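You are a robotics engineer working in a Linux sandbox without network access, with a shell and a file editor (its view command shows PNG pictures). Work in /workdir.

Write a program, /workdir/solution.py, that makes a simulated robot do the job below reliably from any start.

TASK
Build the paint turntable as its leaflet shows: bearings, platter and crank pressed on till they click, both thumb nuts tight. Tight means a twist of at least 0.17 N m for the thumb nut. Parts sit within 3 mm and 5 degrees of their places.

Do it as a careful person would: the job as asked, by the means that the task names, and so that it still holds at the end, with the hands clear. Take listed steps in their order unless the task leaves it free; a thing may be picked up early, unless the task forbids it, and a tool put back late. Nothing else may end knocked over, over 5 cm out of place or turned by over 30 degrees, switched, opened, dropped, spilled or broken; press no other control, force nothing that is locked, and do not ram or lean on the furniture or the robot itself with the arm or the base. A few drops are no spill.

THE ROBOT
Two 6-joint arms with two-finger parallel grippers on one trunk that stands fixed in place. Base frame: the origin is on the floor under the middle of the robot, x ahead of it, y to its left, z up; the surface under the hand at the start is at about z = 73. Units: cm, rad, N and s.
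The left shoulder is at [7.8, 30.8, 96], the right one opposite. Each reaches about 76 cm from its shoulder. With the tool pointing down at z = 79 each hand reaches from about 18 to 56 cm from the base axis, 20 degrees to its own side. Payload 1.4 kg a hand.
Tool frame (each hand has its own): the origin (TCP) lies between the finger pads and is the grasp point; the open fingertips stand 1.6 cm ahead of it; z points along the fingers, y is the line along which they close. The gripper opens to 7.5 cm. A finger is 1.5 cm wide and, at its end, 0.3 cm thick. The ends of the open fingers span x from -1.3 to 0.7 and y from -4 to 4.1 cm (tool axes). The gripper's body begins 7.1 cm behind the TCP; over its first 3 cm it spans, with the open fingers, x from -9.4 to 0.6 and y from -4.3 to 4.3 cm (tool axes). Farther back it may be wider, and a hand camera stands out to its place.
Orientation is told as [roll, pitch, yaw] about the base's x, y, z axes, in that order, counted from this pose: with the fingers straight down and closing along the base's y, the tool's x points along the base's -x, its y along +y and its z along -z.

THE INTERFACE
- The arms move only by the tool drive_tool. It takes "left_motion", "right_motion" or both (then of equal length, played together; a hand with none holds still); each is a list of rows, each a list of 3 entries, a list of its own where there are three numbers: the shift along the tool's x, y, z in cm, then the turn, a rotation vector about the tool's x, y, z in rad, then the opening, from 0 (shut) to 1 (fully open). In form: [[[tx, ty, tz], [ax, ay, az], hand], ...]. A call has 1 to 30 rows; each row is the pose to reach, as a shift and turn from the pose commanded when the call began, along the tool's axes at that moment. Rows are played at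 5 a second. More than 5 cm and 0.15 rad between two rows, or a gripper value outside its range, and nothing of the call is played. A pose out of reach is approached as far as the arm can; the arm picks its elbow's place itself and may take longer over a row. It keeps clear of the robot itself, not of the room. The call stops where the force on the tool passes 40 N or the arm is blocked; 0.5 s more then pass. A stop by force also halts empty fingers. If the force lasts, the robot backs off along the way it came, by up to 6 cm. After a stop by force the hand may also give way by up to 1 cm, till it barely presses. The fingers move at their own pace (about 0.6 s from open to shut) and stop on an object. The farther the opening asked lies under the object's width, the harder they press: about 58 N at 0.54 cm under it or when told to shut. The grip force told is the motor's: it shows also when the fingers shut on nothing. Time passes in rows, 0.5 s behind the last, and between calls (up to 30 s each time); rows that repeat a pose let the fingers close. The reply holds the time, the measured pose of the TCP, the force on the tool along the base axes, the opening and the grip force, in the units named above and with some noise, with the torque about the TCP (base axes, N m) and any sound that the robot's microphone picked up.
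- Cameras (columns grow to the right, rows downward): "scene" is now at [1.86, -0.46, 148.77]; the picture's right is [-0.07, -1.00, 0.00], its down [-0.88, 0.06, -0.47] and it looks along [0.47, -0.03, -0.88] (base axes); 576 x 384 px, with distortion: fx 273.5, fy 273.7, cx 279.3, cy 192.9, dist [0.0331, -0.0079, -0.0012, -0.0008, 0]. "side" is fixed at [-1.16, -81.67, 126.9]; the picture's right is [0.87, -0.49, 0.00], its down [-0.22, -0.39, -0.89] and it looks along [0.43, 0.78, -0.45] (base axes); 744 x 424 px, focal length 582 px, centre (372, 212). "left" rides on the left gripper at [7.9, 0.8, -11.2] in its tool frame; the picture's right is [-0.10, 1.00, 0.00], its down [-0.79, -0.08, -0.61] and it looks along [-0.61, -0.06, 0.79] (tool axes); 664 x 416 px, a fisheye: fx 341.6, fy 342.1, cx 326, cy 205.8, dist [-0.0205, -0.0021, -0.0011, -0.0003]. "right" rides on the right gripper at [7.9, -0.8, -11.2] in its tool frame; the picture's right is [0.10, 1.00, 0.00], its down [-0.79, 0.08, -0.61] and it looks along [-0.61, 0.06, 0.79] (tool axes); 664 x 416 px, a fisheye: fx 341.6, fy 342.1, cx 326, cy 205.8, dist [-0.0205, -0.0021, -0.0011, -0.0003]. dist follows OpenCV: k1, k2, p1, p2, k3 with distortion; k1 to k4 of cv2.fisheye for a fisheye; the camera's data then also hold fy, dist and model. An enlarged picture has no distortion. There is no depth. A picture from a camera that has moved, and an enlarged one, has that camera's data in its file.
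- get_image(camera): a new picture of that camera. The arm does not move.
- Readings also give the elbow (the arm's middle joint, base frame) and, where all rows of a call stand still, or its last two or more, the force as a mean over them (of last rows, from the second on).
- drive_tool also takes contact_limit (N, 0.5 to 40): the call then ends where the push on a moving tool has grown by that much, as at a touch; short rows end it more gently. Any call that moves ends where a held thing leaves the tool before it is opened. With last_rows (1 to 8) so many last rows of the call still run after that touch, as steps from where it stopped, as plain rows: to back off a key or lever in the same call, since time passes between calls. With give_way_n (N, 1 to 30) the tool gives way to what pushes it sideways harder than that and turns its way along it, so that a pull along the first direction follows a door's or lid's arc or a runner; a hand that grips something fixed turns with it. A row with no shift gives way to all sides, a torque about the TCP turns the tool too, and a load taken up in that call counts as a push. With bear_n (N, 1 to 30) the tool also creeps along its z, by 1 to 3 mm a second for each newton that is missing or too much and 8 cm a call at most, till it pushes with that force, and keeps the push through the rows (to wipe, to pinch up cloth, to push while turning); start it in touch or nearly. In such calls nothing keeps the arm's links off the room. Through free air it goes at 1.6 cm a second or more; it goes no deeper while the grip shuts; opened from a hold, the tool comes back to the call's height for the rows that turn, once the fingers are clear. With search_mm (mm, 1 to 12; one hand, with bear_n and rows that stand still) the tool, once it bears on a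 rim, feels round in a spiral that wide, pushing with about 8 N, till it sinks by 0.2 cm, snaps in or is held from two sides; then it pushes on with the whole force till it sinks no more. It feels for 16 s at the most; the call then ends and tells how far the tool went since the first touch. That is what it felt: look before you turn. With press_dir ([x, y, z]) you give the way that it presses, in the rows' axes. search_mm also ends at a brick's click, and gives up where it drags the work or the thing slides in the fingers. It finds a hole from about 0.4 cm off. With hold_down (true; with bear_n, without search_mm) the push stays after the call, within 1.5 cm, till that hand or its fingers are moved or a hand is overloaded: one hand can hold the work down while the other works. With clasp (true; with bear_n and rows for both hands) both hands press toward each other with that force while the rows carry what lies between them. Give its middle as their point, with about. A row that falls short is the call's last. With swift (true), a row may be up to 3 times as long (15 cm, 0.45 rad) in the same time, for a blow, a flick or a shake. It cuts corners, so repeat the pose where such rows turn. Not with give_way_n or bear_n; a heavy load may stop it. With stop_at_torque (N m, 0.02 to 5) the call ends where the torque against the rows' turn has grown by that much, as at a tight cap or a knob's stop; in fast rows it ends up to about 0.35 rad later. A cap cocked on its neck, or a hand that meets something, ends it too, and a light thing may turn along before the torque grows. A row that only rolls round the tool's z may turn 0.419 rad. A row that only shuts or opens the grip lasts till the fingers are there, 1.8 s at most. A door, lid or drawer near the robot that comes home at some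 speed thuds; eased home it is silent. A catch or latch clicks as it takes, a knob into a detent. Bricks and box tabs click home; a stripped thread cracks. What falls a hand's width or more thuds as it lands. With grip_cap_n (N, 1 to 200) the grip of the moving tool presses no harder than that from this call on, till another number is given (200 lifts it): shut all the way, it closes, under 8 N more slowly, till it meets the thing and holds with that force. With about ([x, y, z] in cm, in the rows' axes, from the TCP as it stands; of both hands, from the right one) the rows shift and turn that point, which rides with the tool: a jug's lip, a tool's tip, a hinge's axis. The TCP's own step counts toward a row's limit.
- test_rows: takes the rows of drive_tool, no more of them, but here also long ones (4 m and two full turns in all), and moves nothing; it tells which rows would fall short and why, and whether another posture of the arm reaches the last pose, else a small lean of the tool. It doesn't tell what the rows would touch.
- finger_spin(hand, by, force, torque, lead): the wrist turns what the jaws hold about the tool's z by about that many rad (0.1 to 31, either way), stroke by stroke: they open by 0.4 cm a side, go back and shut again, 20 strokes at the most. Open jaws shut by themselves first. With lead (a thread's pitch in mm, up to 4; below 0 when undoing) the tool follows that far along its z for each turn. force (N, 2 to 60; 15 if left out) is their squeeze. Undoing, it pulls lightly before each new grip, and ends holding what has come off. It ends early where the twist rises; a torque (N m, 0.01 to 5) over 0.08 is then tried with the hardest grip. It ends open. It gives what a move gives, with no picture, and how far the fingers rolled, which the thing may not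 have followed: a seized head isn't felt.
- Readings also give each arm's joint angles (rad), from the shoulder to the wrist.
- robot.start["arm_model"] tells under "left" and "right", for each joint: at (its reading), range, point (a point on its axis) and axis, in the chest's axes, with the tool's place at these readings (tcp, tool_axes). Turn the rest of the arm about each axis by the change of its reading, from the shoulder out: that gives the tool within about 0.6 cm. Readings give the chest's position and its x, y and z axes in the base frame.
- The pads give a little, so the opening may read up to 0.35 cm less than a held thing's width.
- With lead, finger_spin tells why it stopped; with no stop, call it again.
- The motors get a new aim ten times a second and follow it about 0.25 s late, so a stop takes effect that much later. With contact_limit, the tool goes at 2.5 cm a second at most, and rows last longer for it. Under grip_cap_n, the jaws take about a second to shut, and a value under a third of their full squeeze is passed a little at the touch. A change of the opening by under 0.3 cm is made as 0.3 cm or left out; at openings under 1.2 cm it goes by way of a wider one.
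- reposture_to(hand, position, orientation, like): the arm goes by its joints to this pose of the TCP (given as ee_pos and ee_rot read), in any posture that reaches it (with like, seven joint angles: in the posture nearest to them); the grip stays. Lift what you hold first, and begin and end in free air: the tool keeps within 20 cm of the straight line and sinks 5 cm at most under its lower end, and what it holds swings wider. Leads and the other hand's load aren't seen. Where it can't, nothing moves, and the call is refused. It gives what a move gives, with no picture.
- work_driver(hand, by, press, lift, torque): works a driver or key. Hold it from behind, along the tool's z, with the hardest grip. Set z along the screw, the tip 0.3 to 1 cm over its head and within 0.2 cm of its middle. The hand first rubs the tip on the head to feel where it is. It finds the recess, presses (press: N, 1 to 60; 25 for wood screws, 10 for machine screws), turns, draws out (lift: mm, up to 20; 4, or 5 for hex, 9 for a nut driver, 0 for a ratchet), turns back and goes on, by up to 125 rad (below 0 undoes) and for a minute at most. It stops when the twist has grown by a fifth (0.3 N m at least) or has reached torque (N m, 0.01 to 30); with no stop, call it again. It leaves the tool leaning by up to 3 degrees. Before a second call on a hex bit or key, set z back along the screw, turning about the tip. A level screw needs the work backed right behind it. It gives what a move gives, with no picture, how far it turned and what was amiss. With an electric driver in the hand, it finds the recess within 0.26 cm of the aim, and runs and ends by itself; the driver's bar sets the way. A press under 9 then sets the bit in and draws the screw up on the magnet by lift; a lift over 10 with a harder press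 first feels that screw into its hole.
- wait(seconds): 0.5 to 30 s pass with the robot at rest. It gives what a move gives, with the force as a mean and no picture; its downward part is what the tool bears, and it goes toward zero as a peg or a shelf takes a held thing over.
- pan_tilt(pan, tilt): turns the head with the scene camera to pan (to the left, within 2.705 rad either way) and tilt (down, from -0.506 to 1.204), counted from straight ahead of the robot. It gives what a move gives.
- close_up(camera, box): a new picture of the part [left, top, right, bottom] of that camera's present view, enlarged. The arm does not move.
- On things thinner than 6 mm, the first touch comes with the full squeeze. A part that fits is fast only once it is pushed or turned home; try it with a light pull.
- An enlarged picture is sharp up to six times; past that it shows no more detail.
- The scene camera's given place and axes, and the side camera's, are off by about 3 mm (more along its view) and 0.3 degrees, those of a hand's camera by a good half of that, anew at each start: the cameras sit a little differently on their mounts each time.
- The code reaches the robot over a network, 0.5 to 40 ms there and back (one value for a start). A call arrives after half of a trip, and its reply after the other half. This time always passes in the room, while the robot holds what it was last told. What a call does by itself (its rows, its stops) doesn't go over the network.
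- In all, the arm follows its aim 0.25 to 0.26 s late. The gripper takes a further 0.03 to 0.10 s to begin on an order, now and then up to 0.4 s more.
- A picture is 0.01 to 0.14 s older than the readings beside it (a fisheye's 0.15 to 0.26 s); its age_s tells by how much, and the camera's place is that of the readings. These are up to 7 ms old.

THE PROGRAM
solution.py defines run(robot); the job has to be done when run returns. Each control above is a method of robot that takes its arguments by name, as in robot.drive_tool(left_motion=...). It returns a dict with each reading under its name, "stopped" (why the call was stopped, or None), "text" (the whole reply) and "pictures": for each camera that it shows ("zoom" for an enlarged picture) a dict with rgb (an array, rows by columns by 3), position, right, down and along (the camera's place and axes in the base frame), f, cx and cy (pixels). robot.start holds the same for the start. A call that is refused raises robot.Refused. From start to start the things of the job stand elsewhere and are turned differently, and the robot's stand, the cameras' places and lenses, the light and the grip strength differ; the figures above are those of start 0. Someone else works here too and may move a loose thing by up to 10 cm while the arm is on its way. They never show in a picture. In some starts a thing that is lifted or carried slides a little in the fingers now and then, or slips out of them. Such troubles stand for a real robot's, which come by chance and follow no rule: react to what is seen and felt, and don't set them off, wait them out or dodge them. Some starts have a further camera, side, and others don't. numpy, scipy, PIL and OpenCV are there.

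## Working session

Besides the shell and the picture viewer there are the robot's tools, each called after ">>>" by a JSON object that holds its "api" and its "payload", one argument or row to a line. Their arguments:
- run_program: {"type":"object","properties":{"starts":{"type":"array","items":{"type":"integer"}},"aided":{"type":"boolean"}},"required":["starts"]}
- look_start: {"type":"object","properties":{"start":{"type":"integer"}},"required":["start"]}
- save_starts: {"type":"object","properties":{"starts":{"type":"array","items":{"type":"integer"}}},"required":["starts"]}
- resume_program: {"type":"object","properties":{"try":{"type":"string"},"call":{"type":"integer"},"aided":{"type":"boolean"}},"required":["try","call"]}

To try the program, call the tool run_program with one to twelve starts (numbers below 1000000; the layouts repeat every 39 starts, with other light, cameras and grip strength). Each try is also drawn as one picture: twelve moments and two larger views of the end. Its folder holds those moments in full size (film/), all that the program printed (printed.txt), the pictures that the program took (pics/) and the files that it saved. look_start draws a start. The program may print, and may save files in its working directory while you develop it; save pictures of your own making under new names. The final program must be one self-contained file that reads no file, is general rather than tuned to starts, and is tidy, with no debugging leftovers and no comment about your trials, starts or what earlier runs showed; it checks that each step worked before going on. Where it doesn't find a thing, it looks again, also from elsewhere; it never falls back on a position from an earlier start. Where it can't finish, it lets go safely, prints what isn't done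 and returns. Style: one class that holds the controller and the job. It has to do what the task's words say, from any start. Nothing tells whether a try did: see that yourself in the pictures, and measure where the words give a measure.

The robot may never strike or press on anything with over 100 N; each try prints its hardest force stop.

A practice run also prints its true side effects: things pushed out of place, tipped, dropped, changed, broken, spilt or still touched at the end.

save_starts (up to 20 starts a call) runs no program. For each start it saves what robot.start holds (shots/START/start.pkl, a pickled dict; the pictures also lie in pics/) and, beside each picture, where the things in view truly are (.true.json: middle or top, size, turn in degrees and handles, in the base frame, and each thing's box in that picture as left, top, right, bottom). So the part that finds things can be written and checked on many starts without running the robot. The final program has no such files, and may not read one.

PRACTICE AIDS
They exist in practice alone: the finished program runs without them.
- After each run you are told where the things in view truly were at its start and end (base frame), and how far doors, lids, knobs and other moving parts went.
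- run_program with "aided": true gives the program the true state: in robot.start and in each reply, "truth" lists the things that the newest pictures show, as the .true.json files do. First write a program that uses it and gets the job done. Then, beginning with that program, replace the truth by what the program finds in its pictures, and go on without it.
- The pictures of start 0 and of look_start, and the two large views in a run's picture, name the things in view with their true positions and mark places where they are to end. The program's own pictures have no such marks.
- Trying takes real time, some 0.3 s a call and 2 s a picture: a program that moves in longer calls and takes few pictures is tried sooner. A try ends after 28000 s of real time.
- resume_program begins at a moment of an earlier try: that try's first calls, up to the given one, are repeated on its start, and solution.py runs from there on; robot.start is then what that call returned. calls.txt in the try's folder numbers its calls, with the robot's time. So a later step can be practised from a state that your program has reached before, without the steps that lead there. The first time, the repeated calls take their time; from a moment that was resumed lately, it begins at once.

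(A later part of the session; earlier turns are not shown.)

```bash
cd /workdir && cat src/30_vision* src/35_survey*
```

```text
# ---------------------------------------------------------------- fitting a shape to a picture

def make_view(picture, camera):
    """An enlarged (undistorted) picture with the pose of its camera."""
    return SimpleNamespace(image=cv2.GaussianBlur(picture['rgb'].astype(np.float32), (0, 0), 0.7), camera=camera,
                           f=float(picture['f']), centre=np.array([picture['cx'], picture['cy']], float))


def camera_of(picture):
    axes = np.array([picture['right'], picture['down'], picture['along']]).T
    return pose(picture['position'], Rotation.from_matrix(axes).as_rotvec())


def shrunk(view, factor):
    if factor > 0.8:
        return view
    image = cv2.resize(view.image, None, fx=factor, fy=factor, interpolation=cv2.INTER_AREA)
    return SimpleNamespace(image=image, camera=view.camera, f=view.f * factor, centre=(view.centre + 0.5) * factor - 0.5)


def window(view, points, margin):
    """The part of a view that shows these points and so many cm around them."""
    points = apply(inv(view.camera), points)
    flat, size = pixels(view, points), np.array(view.image.shape[1::-1])
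    pad = margin * view.f / max(np.median(points[:, 2]), 5) + 16
    low = np.clip(flat.min(0) - pad, 0, size - 32).astype(int)
    high = np.clip(flat.max(0) + pad, low + 32, size).astype(int)
    return SimpleNamespace(image=view.image[low[1]:high[1], low[0]:high[0]], camera=view.camera, f=view.f,
                           centre=view.centre - low)


def pixels(view, points):
    """Where points given in the camera's frame appear."""
    return view.centre + view.f * points[..., :2] / np.maximum(points[..., 2:], 0.5)


def ray_to_level(view, pixel, height):
    """The point at this height that appears at this pixel."""
    ray = view.camera[:3, :3] @ np.r_[(pixel - view.centre) / view.f, 1]
    return view.camera[:3, 3] + ray * (height - view.camera[2, 3]) / ray[2]


def tone_of(colours, tone):
    """A weighted sum of the colours' logarithms; its steps do not depend on colour cast or exposure."""
    return np.log(colours + 12) @ np.asarray(tone, np.float32)


def sample(image, places):
    places = places.astype(np.float32)
    return cv2.remap(image, places[..., 0], places[..., 1], cv2.INTER_LINEAR, borderMode=cv2.BORDER_REPLICATE)


def paint(view, place, pieces, mask=None):
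    """Draws pieces into a mask. Returns it with the corners of each piece's outline, in the camera's frame."""
    if mask is None:
        mask = np.zeros(view.image.shape[:2], np.uint8)
    to_camera, loops = inv(view.camera) @ place, []
    for piece in pieces:
        corners = apply(to_camera, piece)
        flat = pixels(view, corners).astype(np.float32)
        order = cv2.convexHull(flat, returnPoints=False)[:, 0]
        cv2.fillConvexPoly(mask, np.round(flat[order] * 16).astype(np.int32), 1, cv2.LINE_8, 4)
        loops.append(corners[order])
    return mask, loops


def outline(view, place, patches, hidden=None):
    """Points on the visible borders of a thing's patches: camera-frame points, outward normals and tones."""
    height, width = view.image.shape[:2]
    found = []
    for patch in patches:
        mask, loops = paint(view, place, patch.pieces)
        begin, end = np.vstack(loops), np.vstack([np.roll(loop, -1, 0) for loop in loops])
        length = np.r_[0, np.cumsum(norm(end - begin, axis=1))]
        step = max(2.5 * np.median(begin[:, 2]) / view.f, length[-1] / (150 + 40 * len(loops)))
        along = np.arange(step / 2, length[-1], step)
        side = np.searchsorted(length, along) - 1
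        share = (along - length[side]) / (length[side + 1] - length[side])
        points = begin[side] + share[:, None] * (end - begin)[side]
        flat = pixels(view, points)
        tangent = pixels(view, points + 1e-3 * (end - begin)[side]) - flat
        normal = tangent[:, ::-1] * [1, -1] / (norm(tangent, axis=1, keepdims=True) + 1e-12)
        keep = (flat > 3).all(1) & (flat < [width - 4, height - 4]).all(1) & (points[:, 2] > 2)
        points, flat, normal = points[keep], flat[keep], normal[keep]
        cover = paint(view, place, patch.behind, None if hidden is None else hidden.copy())[0]
        outer, inner = (np.round(flat + shift * normal).astype(int)[:, ::-1].T for shift in (2, -2))
        keep = (mask[tuple(outer)] | cover[tuple(outer)] | cover[tuple(inner)]) == 0
        if patch.within:
            keep &= paint(view, place, patch.within)[0][tuple(inner)] > 0
        found.append(np.c_[points, normal, np.tile(patch.tone, (len(points), 1))][keep])
    found = np.vstack(found)
    return found[:, :3], found[:, 3:5], found[:, 5:]


def find_edges(view, flat, normal, tones, reach):
    """For each border point, the offset along its normal of the best edge and that edge's strength (0 to 1)."""
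    offsets = np.arange(-reach - 2, reach + 2.01, 0.5)
    colours = sample(view.image, flat[:, None] + offsets[:, None] * normal[:, None])
    tone = np.einsum('ijk,ik->ij', np.log(colours + 12), tones)
    slope = norm(colours[:, 2:-4] - colours[:, 4:-2], axis=2) + norm(colours[:, 1:-5] - colours[:, 5:-1], axis=2)
    drop = np.maximum(tone[:, :-6] - tone[:, 6:], 0)
    drop = np.where(tones.any(1)[:, None], drop, slope / 250)
    strength = drop / (drop + 0.12) * slope / (slope + 12)
    offsets = offsets[3:-3]
    peak = (slope[:, 1:-1] >= slope[:, :-2]) & (slope[:, 1:-1] > slope[:, 2:])
    best = np.argmax(peak * (strength * np.exp(-0.5 * (offsets / reach) ** 2))[:, 1:-1], 1) + 1
    rows = np.arange(len(flat))
    before, top, after = (slope[rows, best + k] for k in (-1, 0, 1))
    fine = np.clip(0.5 * (before - after) / np.minimum(before - 2 * top + after, -1e-6), -1, 1)
    return offsets[best] + 0.5 * fine, strength[rows, best] * peak[rows, best - 1]


def refine(view, place, patches, prior, spread, hidden=None, reaches=(5, 3, 2, 2)):
    """Moves a pose until the outline lies on the picture's edges, weighed against a prior pose.

    spread holds the prior's standard deviations along and about its own axes.
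    Returns the pose, the share of the outline that edges bear out, and the number of border points seen.
    """
    score, count = 0.0, 0
    for reach in reaches:
        points, normal, tones = outline(view, place, patches, hidden)
        if len(points) < 12:
            return place, 0.0, 0
        offset, strength = find_edges(view, pixels(view, points), normal, tones, reach)
        goal = (pixels(view, points) * normal).sum(1) + offset
        local = apply(inv(place) @ view.camera, points)
        for _ in range(4):
            to_camera = inv(view.camera) @ place
            points = apply(to_camera, local)
            miss = goal - (pixels(view, points) * normal).sum(1)
            pull = np.c_[normal, -(normal * points[:, :2]).sum(1) / points[:, 2]] * (view.f / points[:, 2:])
            pull = pull @ to_camera[:3, :3]
            jacobian = np.c_[pull, np.cross(local, pull)]
            weight = strength / (1 + (miss / (0.3 * reach)) ** 2) / (0.4 * reach ** 2)
            stiffness = 1 / np.asarray(spread) ** 2
            step = np.linalg.solve(jacobian.T @ (jacobian * weight[:, None]) + np.diag(stiffness),
                                   jacobian.T @ (weight * miss) - stiffness * twist(inv(prior) @ place))
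            place = place @ pose(step[:3], step[3:])
        score, count = float(np.mean(strength * np.exp(-0.5 * (miss / 0.9) ** 2))), len(points)
    return place, score, count


def slide(view, place, patches, reach, hidden=None):
    """The shift across the line of sight, up to reach, that puts the outline best on the picture's edges."""
    points, normal, tones = outline(view, place, patches, hidden)
    if len(points) < 12:
        return place, 0.0
    depth = np.median(points[:, 2])
    span = int(reach * view.f / depth) + 1
    flat = np.round(pixels(view, points)).astype(int)
    low, high = flat.min(0), flat.max(0) + 1
    pad = span + 3
    around = cv2.copyMakeBorder(view.image, pad, pad, pad, pad, cv2.BORDER_REPLICATE)
    around = cv2.GaussianBlur(around[low[1]:high[1] + 2 * pad, low[0]:high[0] + 2 * pad], (0, 0), 0.9)
    total = np.zeros((2 * span + 1, 2 * span + 1), np.float32)
    for tone in np.unique(tones[tones.any(1)], axis=0):
        shade = tone_of(around, tone)
        field = np.dstack([cv2.Sobel(shade, -1, 1, 0), cv2.Sobel(shade, -1, 0, 1)])[3:-3, 3:-3]
        field /= norm(field, axis=2, keepdims=True) + 0.25
        template = np.zeros((high[1] - low[1], high[0] - low[0], 2), np.float32)
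        chosen = (tones == tone).all(1)
        np.add.at(template, tuple((flat[chosen] - low)[:, ::-1].T), -normal[chosen])
        total += cv2.matchTemplate(field, template, cv2.TM_CCORR) / len(points)
    shifts = np.arange(-span, span + 1)
    total *= 1 - 0.15 * (shifts ** 2 + shifts[:, None] ** 2) / span ** 2
    _, score, _, best = cv2.minMaxLoc(total)
    shift = view.camera[:3, :3] @ np.r_[(np.array(best) - span) * depth / view.f, 0]
    return pose(shift) @ place, score


def seen_aside(view, place, shifted):
    """A pose swung about the camera till it appears where the shifted one does."""
    first, second = (each[:3, 3] - view.camera[:3, 3] for each in (place, shifted))
    swing = pose(view.camera[:3, 3], np.cross(first / norm(first), second / norm(second)))
    return swing @ pose(-view.camera[:3, 3]) @ place


def distinct(found, corners):
    """Fits from the best down, without those that repeat a better one or score under half of the best."""
    found, kept = sorted(found, key=lambda entry: -entry[1]), []
    for entry in found:
        if entry[1] >= found[0][1] / 2 and all(np.abs(apply(entry[0] - other[0], corners)).max() > 0.05 for other in kept):
            kept.append(entry)
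    return kept


def fit(view, guesses, patches, reach, spread, blockers=()):
    """The best fit of a thing among guesses that may be off by reach. blockers are (pose, pieces) in the way."""
    depth = apply(inv(view.camera), guesses[0][:3, 3])[2]
    corners = np.vstack([piece for patch in patches for piece in patch.pieces])
    view = window(view, np.vstack([apply(guess, corners) for guess in guesses]), reach + 0.3)
    levels = [shrunk(view, depth / view.f / size) for size in (0.07, 0.035, 0.018)]
    masks = []
    for each in levels:
        mask = np.zeros(each.image.shape[:2], np.uint8)
        for place, pieces in blockers:
            paint(each, place, pieces, mask)
        margin = 2 * int(0.08 * each.f / depth + 1) + 1
        masks.append(cv2.dilate(mask, np.ones((margin, margin), np.uint8)))
    slid = sorted(((*slide(levels[0], guess, patches, reach, masks[0]), guess) for guess in guesses),
                  key=lambda entry: -entry[1])
    starts = [(place, guess, (4, 2.5, 2)) for place, _, guess in slid[:4]]
    if norm(np.ptp(corners, axis=0)) * max(spread[3:]) > 0.9:
        starts += [(start, guess, reaches) for place, guess, _ in starts for start in (place, seen_aside(view, guess, place))
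                   for reaches in ((8, 6, 4, 3, 2), (14, 11, 8, 6, 4, 3, 2))]
    starts.append((guesses[0], guesses[0], (4, 2.5, 2)))
    found = [(*refine(levels[0], place, patches, guess, spread, masks[0], reaches), guess) for place, guess, reaches in starts]
    for k in (1, 2):
        if levels[k].f > levels[k - 1].f:
            found = [(*refine(levels[k], place, patches, guess, spread, masks[k], (3, 2, 2)), guess)
                     for place, _, _, guess in distinct(found, corners)[:5 - 2 * k]]
    place, score, count, _ = max(found, key=lambda entry: entry[1])
    return SimpleNamespace(place=place, score=score, count=count)


def mosaic(pictures):
    """Joins enlarged pictures from one resting camera into one view."""
    f = float(np.mean([picture['f'] for picture in pictures]))
    sizes = [np.array(picture['rgb'].shape[1::-1]) for picture in pictures]
    centres = [np.array([picture['cx'], picture['cy']]) for picture in pictures]
    low = np.min([-centre * f / picture['f'] for centre, picture in zip(centres, pictures)], 0)
    high = np.max([(size - centre) * f / picture['f'] for size, centre, picture in zip(sizes, centres, pictures)], 0)
    size = tuple(int(extent) for extent in high - low)
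    total = np.zeros(size[::-1] + (4,), np.float32)
    for centre, picture in zip(centres, pictures):
        rows, columns = (np.minimum(np.arange(n), np.arange(n)[::-1]) for n in picture['rgb'].shape[:2])
        weight = np.outer(rows, columns)[..., None].astype(np.float32)
        scale = f / picture['f']
        total += cv2.warpAffine(np.dstack([picture['rgb'] * weight, weight]), np.c_[scale * np.eye(2), -low - scale * centre], size)
    joined = {'rgb': total[..., :3] / np.maximum(total[..., 3:], 1e-3), 'f': f, 'cx': -low[0], 'cy': -low[1]}
    return make_view(joined, camera_of(pictures[0]))



# ---------------------------------------------------------------- finding the kit on the table

CELL, GRID_ORIGIN, GRID_SHAPE = 0.25, np.array([5.0, -75.0]), (340, 520)
GRID = np.dstack(np.meshgrid(*map(np.arange, GRID_SHAPE), indexing='ij')) * CELL + GRID_ORIGIN


def disc(radius):
    return cv2.getStructuringElement(cv2.MORPH_ELLIPSE, (2 * round(radius) + 1,) * 2)


def morphed(mask, operation, radius):
    """A grid mask eroded, dilated, opened or closed by a radius in cm."""
    return cv2.morphologyEx(mask.astype(np.uint8), operation, disc(radius / CELL)) > 0


def areas_over(mask, area):
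    """The connected areas of a grid mask that are larger than area, with their holes filled."""
    loops = cv2.findContours(mask.astype(np.uint8), cv2.RETR_EXTERNAL, cv2.CHAIN_APPROX_SIMPLE)[0]
    large = [loop for loop in loops if cv2.contourArea(loop) * CELL ** 2 > area]
    return cv2.drawContours(np.zeros(GRID_SHAPE, np.uint8), large, -1, 1, -1) > 0


def from_above(view, image, height):
    """An image as it would appear on the grid if all that it shows lay so high above the table; 0 outside it."""
    points = apply(inv(view.camera), np.dstack([GRID, np.full(GRID_SHAPE, TABLE + height)]))
    return cv2.remap(image, pixels(view, points).astype(np.float32), None, cv2.INTER_LINEAR)


def against_table(view):
    """How much more yellow, red and dark than the table each pixel is."""
    tones = tone_of(view.image, np.array([YELLOW, RED, DARK]).T)
    above = from_above(view, tones, 0)
    seen = above.any(2)
    nearest = np.argsort(norm((GRID[seen] - [50, -15]) * [1, 0.72], axis=1))[:28000]
    return tones - np.median(above[seen][nearest], axis=0)


def coloured(tones, kind):
    return ((tones > kind.colour[:, 0]) & (tones < kind.colour[:, 1])).all(-1)


def spots(view, tones, kind, allowed, count):
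    """The places that stand out most in a part's colour and size, each with the heading of its length."""
    length, width, height = kind.spot
    leading = np.abs(kind.colour.mean(1)).argmax()
    strength = from_above(view, np.sqrt(np.abs(tones[..., leading])) * coloured(tones, kind), height)
    span = np.arange(-int(length / CELL * 0.5 + 6), int(length / CELL * 0.5 + 6) + 1) * CELL
    x, y = np.meshgrid(span, span, indexing='ij')
    headings, responses = np.arange(0, np.pi, 4 * DEG if length > width else np.pi), []
    for angle in headings:
        along, across = x * np.cos(angle) + y * np.sin(angle), y * np.cos(angle) - x * np.sin(angle)
        beyond = np.maximum(np.abs(along) - length / 2, np.abs(across) - width / 2) if length > width \
            else np.hypot(x, y) - width / 2
        inner, outer = beyond < 0, (beyond > 0.2) & (beyond < 1.2)
        responses.append(cv2.filter2D(strength, -1, inner / inner.sum() - outer / outer.sum()))
    response, found = np.max(responses, 0) * allowed, []
    while len(found) < count and response.max() > 0.06:
        cell = np.unravel_index(response.argmax(), GRID_SHAPE)
        found.append((np.r_[GRID[cell], TABLE + height], headings[np.argmax([each[cell] for each in responses])]))
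        response[norm(GRID - GRID[cell], axis=2) < max(0.6 * length, 2)] = 0
    return found


def attitudes(kind, length):
    """Ways in which a part may rest, in groups from likely to unlikely."""
    def around(count, tip, rolls=(0,)):
        return [spin(2 * np.pi * k / count) @ pose(turn=(tip * DEG, 0, 0)) @ spin(roll)
                for k in range(count) for roll in rolls]

    if kind in (BASE, COVER):
        return [[spin(length), spin(length + np.pi)]]
    if kind is CRANK:
        return [around(24, 90, (-0.12, np.pi + 0.12)) + around(24, 0), around(24, 180) + around(24, 135, (np.pi / 2,))]
    if kind in GEARS:
        rolls, rim = (0, kind.period / 2), kind.corners[:, 0].max() - 0.45
        on_stub, on_top = np.degrees(np.arctan2([1.03, kind.height - 2.2], rim))
        return [around(1, 0, np.arange(3) * kind.period / 3) + around(6, on_stub / 2, rolls) + around(12, on_stub, rolls),
                around(16, 90, rolls) + around(16, 180 - on_top, rolls)]
    return [around(1, 0), around(1, 180) + around(12, 90) + around(8, 25)]


def cell_of(points):
    """The grid's row and column under each point."""
    cells = np.clip(np.round((points[..., :2] - GRID_ORIGIN) / CELL).astype(int), 0, np.array(GRID_SHAPE) - 1)
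    return cells[..., 0], cells[..., 1]


def floor_under(view, point, ground):
    """The level on which a thing stands that would be at this point if it stood on the table."""
    pixel = pixels(view, apply(inv(view.camera), point))
    rises = [rise for rise in np.arange(0.2, 8, 0.2) if ground[cell_of(ray_to_level(view, pixel, point[2] + rise))] > rise - 0.1]
    return TABLE + max(rises, default=0)


def resting(view, kind, turn, point, floor):
    """The pose with this turn that stands on the floor and has its middle in line with point."""
    corners = apply(turn, kind.corners - kind.middle)
    middle = ray_to_level(view, pixels(view, apply(inv(view.camera), point)), floor - corners[:, 2].min())
    return pose(middle) @ turn @ pose(-kind.middle)


def sighting(view, tones, kind, point, length, floor, blockers):
    """The best fit of a part near a point. Its score counts both the outline and the colour inside it."""
    best = None
    for turns in attitudes(kind, length):
        guesses = [resting(view, kind, turn, point, floor) for turn in turns]
        tip = 0.08 if kind in GEARS + [CRANK] else 0.02
        match = fit(view, guesses, kind.patches, 1.2, [0.8, 0.8, 0.8, tip, tip, 0.1], blockers)
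        inside = paint(view, match.place, kind.patches[0].pieces)[0]
        if kind is BEARING:
            inside &= 1 - paint(view, match.place, kind.patches[1].pieces)[0]
        for place, pieces in blockers:
            inside &= 1 - paint(view, place, pieces)[0]
        match.score *= min(1, coloured(tones[inside > 0], kind).sum() / (0.7 * inside.sum() + 20))
        if best is None or match.score > best.score + 0.05:
            best = match
        if best.score > 0.42 or best.score < 0.2 and kind not in GEARS:
            break
    best.place = resting(view, kind, pose(turn=twist(best.place)[3:]), apply(best.place, kind.middle), floor)
    return best


def find_kit(view, tones, wanted, known, ground, rest):
    """Fits for as many of the wanted parts as can be seen.

    known holds the (pose, pieces) of things to pass over, ground the heights of what a part may lie on, and rest
    the least height at which the cover lies.
    """
    pale = morphed(from_above(view, tones[..., 0], 0) < -0.15, cv2.MORPH_OPEN, 0.5)
    allowed = morphed(~areas_over(pale, 400), cv2.MORPH_DILATE, 1.5) & (np.abs(GRID - [46, -5]) < [31, 55]).all(2)
    found, known = [], list(known)
    for kind in wanted:
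        hidden = np.zeros(tones.shape[:2], np.uint8)
        for place, pieces in known:
            paint(view, place, pieces, hidden)
        best = None
        for point, length in spots(view, tones * (1 - cv2.dilate(hidden, disc(2))[..., None]), kind, allowed, 6):
            floor = max(floor_under(view, point, ground), TABLE + rest * (kind is COVER))
            match = sighting(view, tones, kind, point, length, floor, known)
            if match.score > (best.score if best else kind.least):
                best = match
            if best and best.score > kind.least + 0.08:
                break
        if best:
            found.append(SimpleNamespace(kind=kind, place=best.place, seat=None, score=best.score))
            known.append((best.place, kind.pieces))
    return found


def clutter_map(view, tones, known):
    """The height of all else on the table, as far as one view bounds it, and where the table is bare."""
    yellow, red, dark = np.moveaxis(cv2.GaussianBlur(tones, (0, 0), 1.5), 2, 0)
    parts = np.zeros(tones.shape[:2], np.uint8)
    for place, pieces in known:
        paint(view, place, pieces, parts)
    others = cv2.dilate(parts, disc(7)) == 0
    tall = ((yellow < -0.16) | (red > 0.3)) & others
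    odd = tall | ((yellow + 2 * red > 0.24) | (dark > 0.7)) & others

    def at(mask, height):
        return from_above(view, mask.astype(np.float32), height) > 0.4

    bare = areas_over(at(~odd, 0), 1000) & at(~odd, 0)
    depth = np.cumsum(bare, 0) * CELL
    standing = depth > 3
    for height in (0, 1.5):
        solid = morphed(morphed(at(odd, height) & (depth > 3), cv2.MORPH_OPEN, 0.25), cv2.MORPH_CLOSE, 0.75)
        solid |= at(~others, height) & morphed(solid, cv2.MORPH_CLOSE, 3.5)
        standing &= areas_over(solid, 5)
    heights = 1.7 * standing.astype(np.float32)
    for height in range(3, 11):
        standing &= at(tall, height)
        heights[standing] = height + 0.2
    wall = morphed(areas_over(at(tall, 0), 200) & (depth > 20), cv2.MORPH_OPEN, 2)
    heights[np.cumsum(wall, 0) > 0] = 30
    return heights, bare
```

```bash
cd /workdir && cat src/40_planning* src/50_control*
```

```text
# ---------------------------------------------------------------- room for the hand

MARGINS = np.array([0, 0.25, 0.5, 0.75, 1.0, 1.5, 2.0, 3.0])
HOVER = 5.5
TILTS = np.array([-25, -16, -8, 0, 8, 16, 24, 32, 40, 46]) * DEG
TIPS = np.array([[x, y, 1.6] for x in (-0.55, 0.62) for y in (-0.5, 0.5)])


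def solids_of(parts):
    return [(part.place, part.kind.bulk) for part in parts]


def raised(heights, things):
    """A height map with the (pose, pieces) of things added."""
    heights = heights.copy()
    for place, pieces in things:
        for piece in pieces:
            corners = apply(place, piece)
            cells = cv2.convexHull(np.round((corners[:, 1::-1] - GRID_ORIGIN[::-1]) / CELL * 16).astype(np.int32))
            mask = cv2.fillConvexPoly(np.zeros(GRID_SHAPE, np.uint8), cells, 1, cv2.LINE_8, 4) > 0
            heights[mask] = np.maximum(heights[mask], corners[:, 2].max() - TABLE)
    return heights


def widened(heights):
    """A height map grown by each of the margins; the bare table does not count."""
    heights = np.where(heights > 0, heights, -9).astype(np.float32)
    return np.dstack([cv2.dilate(heights, disc(margin / CELL)) for margin in MARGINS])


def gaps(obstacles, tools, points):
    """For each tool pose, the distance of each of the hand's points from the obstacles, and its height."""
    points = carried(tools, points)
    heights = points[..., 2] - TABLE
    rows, columns = cell_of(points)
    near = heights < obstacles[rows, columns, -1] + MARGINS[-1]
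    above = np.maximum(heights[near][:, None] - obstacles[rows[near], columns[near]], 0)
    distances = np.full(heights.shape, MARGINS[-1])
    distances[near] = np.minimum(np.hypot(above, MARGINS).min(1), MARGINS[-1])
    return distances, heights


def platform_gaps(arm, angles, points):
    """For each set of readings, how much more room the hand has from the robot's platform than the robot demands."""
    beyond = (carried(forward(arm, angles)[0], points) - arm.origin)[..., ::2] - PLATFORM_EDGE
    return (norm(np.maximum(beyond, 0), axis=2) + np.minimum(beyond.max(2), 0) - np.where(points[:, 0] > 2, 1.1, 1.7)).min(1)


def off_table(tools, width):
    """Tool poses raised as far as needed to keep the fingertips off the table."""
    tools = np.array(tools).reshape(-1, 4, 4)
    lowest = (tools[:, 2, :3] @ (TIPS * [1, width, 1]).T).min(1) + tools[:, 2, 3]
    tools[:, 2, 3] += np.maximum(TABLE + 0.22 - lowest, 0)
    return tools


def rate(arm, tools, opening, obstacles):
    """The cost of each tool pose (infinite if the arm can't take it and rise from it) and its joint angles."""
    costs, angles = np.full(len(tools), np.inf), np.zeros((len(tools), 6))
    wrists = tools[:, :3, 3] - 24 * tools[:, :3, 2] - 4.4 * tools[:, :3, 0]
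    chosen = np.flatnonzero((tools[:, 2, 2] < -0.3) & (norm(wrists[:, :2] - arm.points[0, :2], axis=1) < 58))
    if len(chosen):
        angles[chosen], room = solve_joints(arm, tools[chosen], offset=arm.offset)
        chosen, room = chosen[room > 0.05], room[room > 0.05]
    if len(chosen):
        above, room_above = solve_joints(arm, pose(HOVER * UP) @ tools[chosen], angles[chosen], arm.offset)
        points = hand_points(opening)
        spare = np.minimum(platform_gaps(arm, angles[chosen], points[::3]), platform_gaps(arm, above, points[::3]))
        room = np.minimum(np.minimum(room, room_above + 0.03), 0.05 + spare / 5)
        distances, heights = gaps(obstacles, tools[chosen], points)
        distances = np.where(points[:, 2] < 0.6, np.minimum(distances, np.maximum(heights, 0)), distances)
        costs[chosen] = (0.5 * np.exp(-distances / 0.22).sum(1) + 6 * np.exp(-distances.min(1) / 0.3)
                         + 40 * (distances.min(1) < 0.1) + 4 * np.exp(-room / 0.08) + np.where(room > 0.05, 0, np.inf)
                         + 4 * np.exp((0.5 - above[:, 2]) / 0.2))
    return costs, angles


def grip_pose(kind, place, heading, tilt):
    """The tool's pose in a part's frame, with the pads on the part and the fingertips no lower than it allows."""
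    drop = max((TIPS - PAD) @ [np.sin(tilt), 0, np.cos(tilt)])
    return tool_pose((place, 0, kind.hold.floor + drop), heading, tilt) @ pose(-PAD)


def upright_tilt(grips):
    """The tool's tilt at which a part that has this pose in the tool's frame stands most upright."""
    return np.arctan2(-grips[..., 0, 2], -grips[..., 2, 2])


def least_lean(grips):
    """The least lean with which a part in this grip can be set down on the table."""
    tilts = np.clip(upright_tilt(grips), -24 * DEG, 42 * DEG)
    return np.arccos(np.clip(-grips[..., 0, 2] * np.sin(tilts) - grips[..., 2, 2] * np.cos(tilts), -1, 1))


def overturned(part):
    return lean(part.place) > part.kind.hold.settles + 5 * DEG


def standing_grips(part):
    """Tool poses and widths for the grips in which a part is put on its seat."""
    kind = part.kind
    holds = [grip_pose(kind, place, heading, tilt) for place in kind.hold.places
             for heading in kind.hold.headings or np.arange(24) * 15 * DEG for tilt in TILTS]
    frame = part.place if kind.hold.headings else swung(part.place)
    return [] if overturned(part) else [(frame @ hold, kind.hold.width) for hold in holds]


def lying_grips(part):
    """Tool poses and widths for grips across a part that does not stand, with a level closing line."""
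    kind, axes = part.kind, part.place[:3, :3].T
    if lean(part.place) < 12 * DEG:
        return []
    if kind is CRANK:
        spans = [(line, (x, 0, 0.8), width) for line, x, width in zip(axes, (1.23, 0, 0), (4.46, 2, 1.6)) if abs(line[2]) < 0.3]
    elif kind is COVER:
        spans = [(line, (0, 0, 0.4), width) for line, width in zip(axes[1:], (3.2, 0.8)) if abs(line[2]) < 0.3]
    else:
        radii = norm(kind.corners[:, :2], axis=1)
        middle = 0, 0, kind.corners[radii > radii.max() - 0.02, 2].mean()
        lines = ring(1, 0, corners=24)[:12] if abs(axes[2, 2]) > 0.98 else [np.cross(UP, axes[2])]
        spans = [(line, middle, 2 * radii.max()) for line in lines]
    return [(tool_pose(apply(part.place, middle), np.arctan2(line[1], line[0]) + side, tilt) @ pose(0.2 * UP - PAD), width)
            for line, middle, width in spans for side in (-np.pi / 2, np.pi / 2) for tilt in np.arange(-28, 57, 4) * DEG]


def moved_with(kind, tool, old, new):
    """A tool pose that follows a part from its old pose to its new one, but not a round part's turn about its axis."""
    if kind.hold.headings:
        return new @ inv(old) @ tool
    return pose(new[:3, 3], np.cross(old[:3, 2], new[:3, 2])) @ pose(-old[:3, 3]) @ tool


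def squared(kind, grip, pivot):
    """A part's pose in the tool's frame once the pads have centred its pivot and turned it flat against them."""
    if kind.hold.headings:
        across = grip[:3, np.abs(grip[1, :3]).argmax()]
        across = across * np.sign(across[1])
    else:
        across, pivot = np.array([0, 1, 0]) - grip[1, 2] * grip[:3, 2], pivot * UP
    pivot = apply(grip, pivot)
    return pose(pivot * [1, 0, 1], np.cross(across / norm(across), [0, 1, 0])) @ pose(-pivot) @ grip


def sits(step, local):
    """Whether a part with this pose on the base is at its place, or started there if it has yet to be driven home."""
    allowance = step.entry - step.seat[2, 3] - 0.1 if step.kind in (NUT, *CLICKING) else 0.25
    return local is not None and abs(local[2, 3] - step.seat[2, 3]) < allowance and lean(local) < 0.1


def tight(twists):
    """Whether these readings of a nut's twist, good to about 0.06 N m each, bear out the 0.17 N m that is asked."""
    second, highest = sorted([0, 0, *twists])[-2:]
    return highest > 0.27 or second > 0.2


def opening_for(width):
    return min(width + 1.8, 7.5)


HEAD_POSES = [(-0.12, 1.04), (-0.12, 1.04), (0.1, 1.0), (-0.3, 1.0), (-0.12, 1.12), (-0.12, 0.96), (-0.12, 1.04)]
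CROWDED = 45  # a grip that costs more would touch something
STROKE_STEP, STROKE_OPENING = 7.5 * DEG, 3.8
THREADED = 1.5  # turns after which a nut cannot be lifted off


class Setback(Exception):
    """A step did not work and may be tried again."""


class Builder:
    """Controls both arms and carries out the job."""

    def __init__(self, robot):
        self.robot, self.step, self.clicked = robot, None, False
        self.arms = [make_arm(name, robot.start) for name in ('right', 'left')]
        self.take_readings(robot.start)
        self.lenses = robot.start['pictures']
        for arm in self.arms:
            arm.mount = inv(self.tool_of(arm)) @ camera_of(self.lenses[arm.name])
        self.base, self.parts, self.fixtures, self.clutter, self.bare = None, [], [], None, None
        self.steps = [SimpleNamespace(kind=kind, seat=pose((x, 0, z)), entry=entry, part=None, done=False, doubted=False,
                                      turns=0.0, idle=[], twists=[]) for kind, x, z, entry in LEAFLET]

    # ------------------------------------------------------------ moving

    def take_readings(self, reply):
        self.reply = reply
        self.clicked |= 'snap' in reply['text']
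        for arm in self.arms:
            turn = Rotation.from_euler('xyz', reply[arm.name + '_ee_rot']) * Rotation.from_rotvec((0, np.pi, 0))
            tool = pose(reply[arm.name + '_ee_pos'] + arm.origin, turn.as_rotvec())
            arm.read = solve_joints(arm, tool, np.array(reply[arm.name + '_joint angles'])[JOINTS])[0][0]
            arm.width = reply[arm.name + '_grip_width']

    def tool_of(self, arm):
        """Where the tool truly is, by the readings and the calibration."""
        return forward(arm, arm.read + arm.offset)[0]

    def speeds_of(self, arm, point):
        """How a point that rides with the tool shifts and turns with each joint."""
        tool, jacobian = forward(arm, arm.read + arm.offset)
        jacobian[:3] += np.cross(jacobian[3:], point - tool[:3, 3], axis=0)
        return jacobian

    def play(self, arm, aims, opening=None, squeeze=FULL_GRIP):
        """Commands the joint angles of each row in turn."""
        if opening is not None:
            arm.opening = float(np.clip(opening, 0, 7.5))
        options, arm.squeeze = {} if squeeze == arm.squeeze else {'grip_cap_n': squeeze}, squeeze
        for first in range(0, len(aims), 30):
            chunk = np.array(aims[first:first + 30])
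            steps = [twist(step) for step in inv(forward(arm, arm.aim)[0]) @ forward(arm, chunk)[0]]
            rows = [[step[:3].tolist(), step[3:].tolist(), arm.opening / 7.5] for step in steps]
            self.take_readings(self.robot.drive_tool(**{arm.name + '_motion': rows}, **options))
            if self.reply['stopped'] or 'out of reach' in self.reply['text']:
                arm.aim = arm.read.copy()
                raise Setback(f"the {arm.name} arm stopped: {self.reply['stopped'] or 'out of reach'}")
            arm.aim = chunk[-1]

    def paced(self, arm, aims, speed):
        """Rows from the present aim through these aims, easing in and out, with the tool no faster than speed."""
        aims = np.array([arm.aim, *aims])
        tools = forward(arm, aims)[0]
        shifts = norm(np.diff(tools[:, :3, 3], axis=0), axis=1)
        turns = Rotation.from_matrix(tools[1:, :3, :3] @ tools[:-1, :3, :3].transpose(0, 2, 1)).magnitude()
        swings = np.abs(np.diff(aims, axis=0))[:, :5].max(1)
        cost = np.max([shifts / (0.2 * speed), turns / 0.125, swings / (0.009 * speed)], 0)
        cost = np.r_[0, np.cumsum(cost + 1e-9)]
        count = int(cost[-1] + 1) + (cost[-1] > 1.5)
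        steps = np.minimum(1, np.minimum(np.arange(1, count + 1), np.arange(count, 0, -1)) / 2)
        marks = np.cumsum(steps) / steps.sum() * cost[-1]
        return list(np.array([np.interp(marks, cost, joint) for joint in aims.T]).T)

    def follow(self, arm, path, speed, opening=None, free=True):
        """Takes the joints along a path, aiming ahead by what friction and sag hold back; in free air it learns these."""
        way = np.sign(np.gradient(path, axis=0)) * (np.ptp(path, axis=0) > 0.15 * DEG)
        aims = path + arm.sag + way * arm.friction
        self.play(arm, self.paced(arm, aims, speed) + [aims[-1]], opening)
        if free:
            miss = np.clip(path[-1] - arm.read, -DEG, DEG) * (np.abs(path[-1] - path[len(path) // 2]) > 0.5 * DEG)
            arm.sag += 0.4 * miss
            arm.friction += 0.12 * miss * way[-1]

    def path_through(self, arm, tools):
        path, room = solve_joints(arm, tools, arm.read, arm.offset)
        if room[1:].min() < -0.03:
            raise Setback(f'a pose lies beyond the {arm.name} arm')
        return path

    def glide(self, arm, tool, speed=8.0, opening=None, free=True):
        """Moves the tool along a straight line."""
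        self.follow(arm, self.path_through(arm, between(self.tool_of(arm), tool, 7)), speed, opening, free)

    def rise(self, arm, height=HOVER, speed=10.0):
        self.glide(arm, lifted(self.tool_of(arm), height), speed, free=False)

    def settle(self, arm):
        """Waits till the arm stands still."""
        for _ in range(4):
            before = self.tool_of(arm)
            self.take_readings(self.robot.wait(seconds=0.5))
            if norm((self.tool_of(arm) - before)[:3, 3]) < 0.1:
                return

    def relax(self, arm, opening=None, rows=1):
        """Aims at where the arm is, so that it presses on nothing."""
        self.play(arm, self.paced(arm, [arm.read + arm.sag], 12) + [arm.read + arm.sag] * rows, opening)

    def anchor(self, arm):
        """Makes the robot's aim known again after a stop, by sending the arm to where it is."""
        self.settle(arm)
        arm.aim = arm.read.copy()
        self.take_readings(self.robot.reposture_to(
            hand=arm.name, position=self.reply[arm.name + '_ee_pos'], orientation=self.reply[arm.name + '_ee_rot'],
            like=self.reply[arm.name + '_joint angles']))

    def heights(self, without=None):
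        """The height map of all that stands on the table."""
        things = [part for part in [self.base, *self.parts] if part is not without and all(part is not arm.held for arm in self.arms)]
        return raised(self.clutter, solids_of(things) + self.fixtures)

    def obstacles(self, without=None):
        return widened(self.heights(without))

    def parked(self, arm):
        return np.abs(arm.read - PARK).max() < 0.1

    def park(self, arms):
        for arm in arms:
            if not self.parked(arm):
                self.travel(arm, PARK)

    def travel(self, arm, goal, opening=None):
        """Goes by the joints to a pose, arching over what stands in between; the other arm makes room first."""
        if goal is not PARK:
            self.park([other for other in self.arms if other is not arm])
        shares = np.linspace(0, 1, 31)[:, None]
        path = straight = arm.read + shares * (goal - arm.read)
        if self.clutter is not None:
            points, obstacles, best = hand_points(max(arm.width, opening or 0)), self.obstacles(), -np.inf
            if arm.held:
                points = np.vstack([points, apply(arm.grip, skin(arm.held.kind.bulk, 1.0))])
            for lift, fold in ((0, 0), (0.06, 0), (0.12, 0.03), (0.2, 0.05), (0.2, 0.2), (0.32, 0.1), (0.45, 0.3)):
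                arch = straight + np.sin(np.pi * shares) ** 0.6 * [0, -lift, fold, 0, 0, 0]
                distances, heights = gaps(obstacles, forward(arm, arch + arm.offset)[0], points)
                room = np.minimum(np.minimum(distances, heights - 1).min(1), 2.5 + 3 * platform_gaps(arm, arch, points))
                spare = (room - np.minimum(2.5, np.minimum(room[0] + 8 * shares, room[-1] + 8 - 8 * shares)[:, 0]))[1:-1].min()
                if spare > best + 0.05:
                    path, best = arch, spare
                if spare > -0.1:
                    break
        self.follow(arm, path, 20, opening)

    def hover(self, arm, tool, height, guess=None, opening=None):
        """Travels to so high above a tool pose."""
        self.travel(arm, solve_joints(arm, lifted(tool, height), guess, arm.offset)[0][0], opening)

    def nudge(self, arm, point, target, turn=None, lever=1, tolerance=0.03):
        """Brings a point of the tool over a target by short pulses of the wrist, which its friction turns into fine steps.

        Over means on the arc along which the shoulder alone lowers it. turn is a wanted turn about the vertical,
        which counts as a shift at the end of lever.
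        """
        first, joints = self.tool_of(arm), [3, 4] if turn is None else [3, 4, 5]
        wanted = before = None
        for _ in range(8):
            tool = self.tool_of(arm)
            now = apply(tool, point)
            speeds = self.speeds_of(arm, now)
            onto_level = np.c_[np.eye(2), -speeds[:2, 1] / speeds[2, 1]]
            error, effect = onto_level @ (target - now), onto_level @ speeds[:3, joints]
            if turn is not None:
                error = np.r_[error, lever * (turn - twist(tool @ inv(first))[5])]
                effect = np.vstack([effect, lever * speeds[5, joints]])
            if wanted is not None:
                gone = np.linalg.solve(effect, before - error)
                arm.breakaway[joints] += np.clip(np.sign(wanted) * (wanted - gone), -0.15 * DEG, 0.15 * DEG) * (wanted != 0)
                arm.breakaway = np.clip(arm.breakaway, arm.friction, arm.friction + 1.2 * DEG)
            if norm(error) < tolerance:
                return
            wanted, before = np.linalg.solve(effect, error), error
            wanted *= np.abs(wanted) * norm(effect, axis=0) > 0.4 * tolerance
            pulse, centre = np.zeros(6), arm.read + arm.sag
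            pulse[joints] = np.sign(wanted) * (arm.breakaway[joints] + np.minimum(np.abs(wanted) / 0.45, 2.2 * DEG))
            lead_in = self.paced(arm, [centre], 12) if np.abs(arm.aim - centre)[:3].max() > 0.4 * DEG else []
            self.play(arm, lead_in + [centre + pulse, centre + np.pad(wanted, (3, 3 - len(joints)))])

    def pushing(self, arm, point, force):
        """The aim with which the arm, staying where it is, pushes down at a point with this force."""
        deflection = -force * self.speeds_of(arm, point)[2] / STIFFNESS
        return arm.read + arm.sag + deflection + np.clip(deflection, -arm.friction, arm.friction)

    def lower(self, arm, depth, force=0.0):
        """Lowers the tool by the shoulder alone, which leaves the wrist as it was set."""
        speeds = self.speeds_of(arm, self.tool_of(arm)[:3, 3])[2, 1]
        aim = arm.read + arm.sag
        aim[1] += np.sign(-speeds) * arm.friction[1] - depth / speeds - force * speeds / STIFFNESS[1]
        self.play(arm, self.paced(arm, [aim], 3) + [aim])
```

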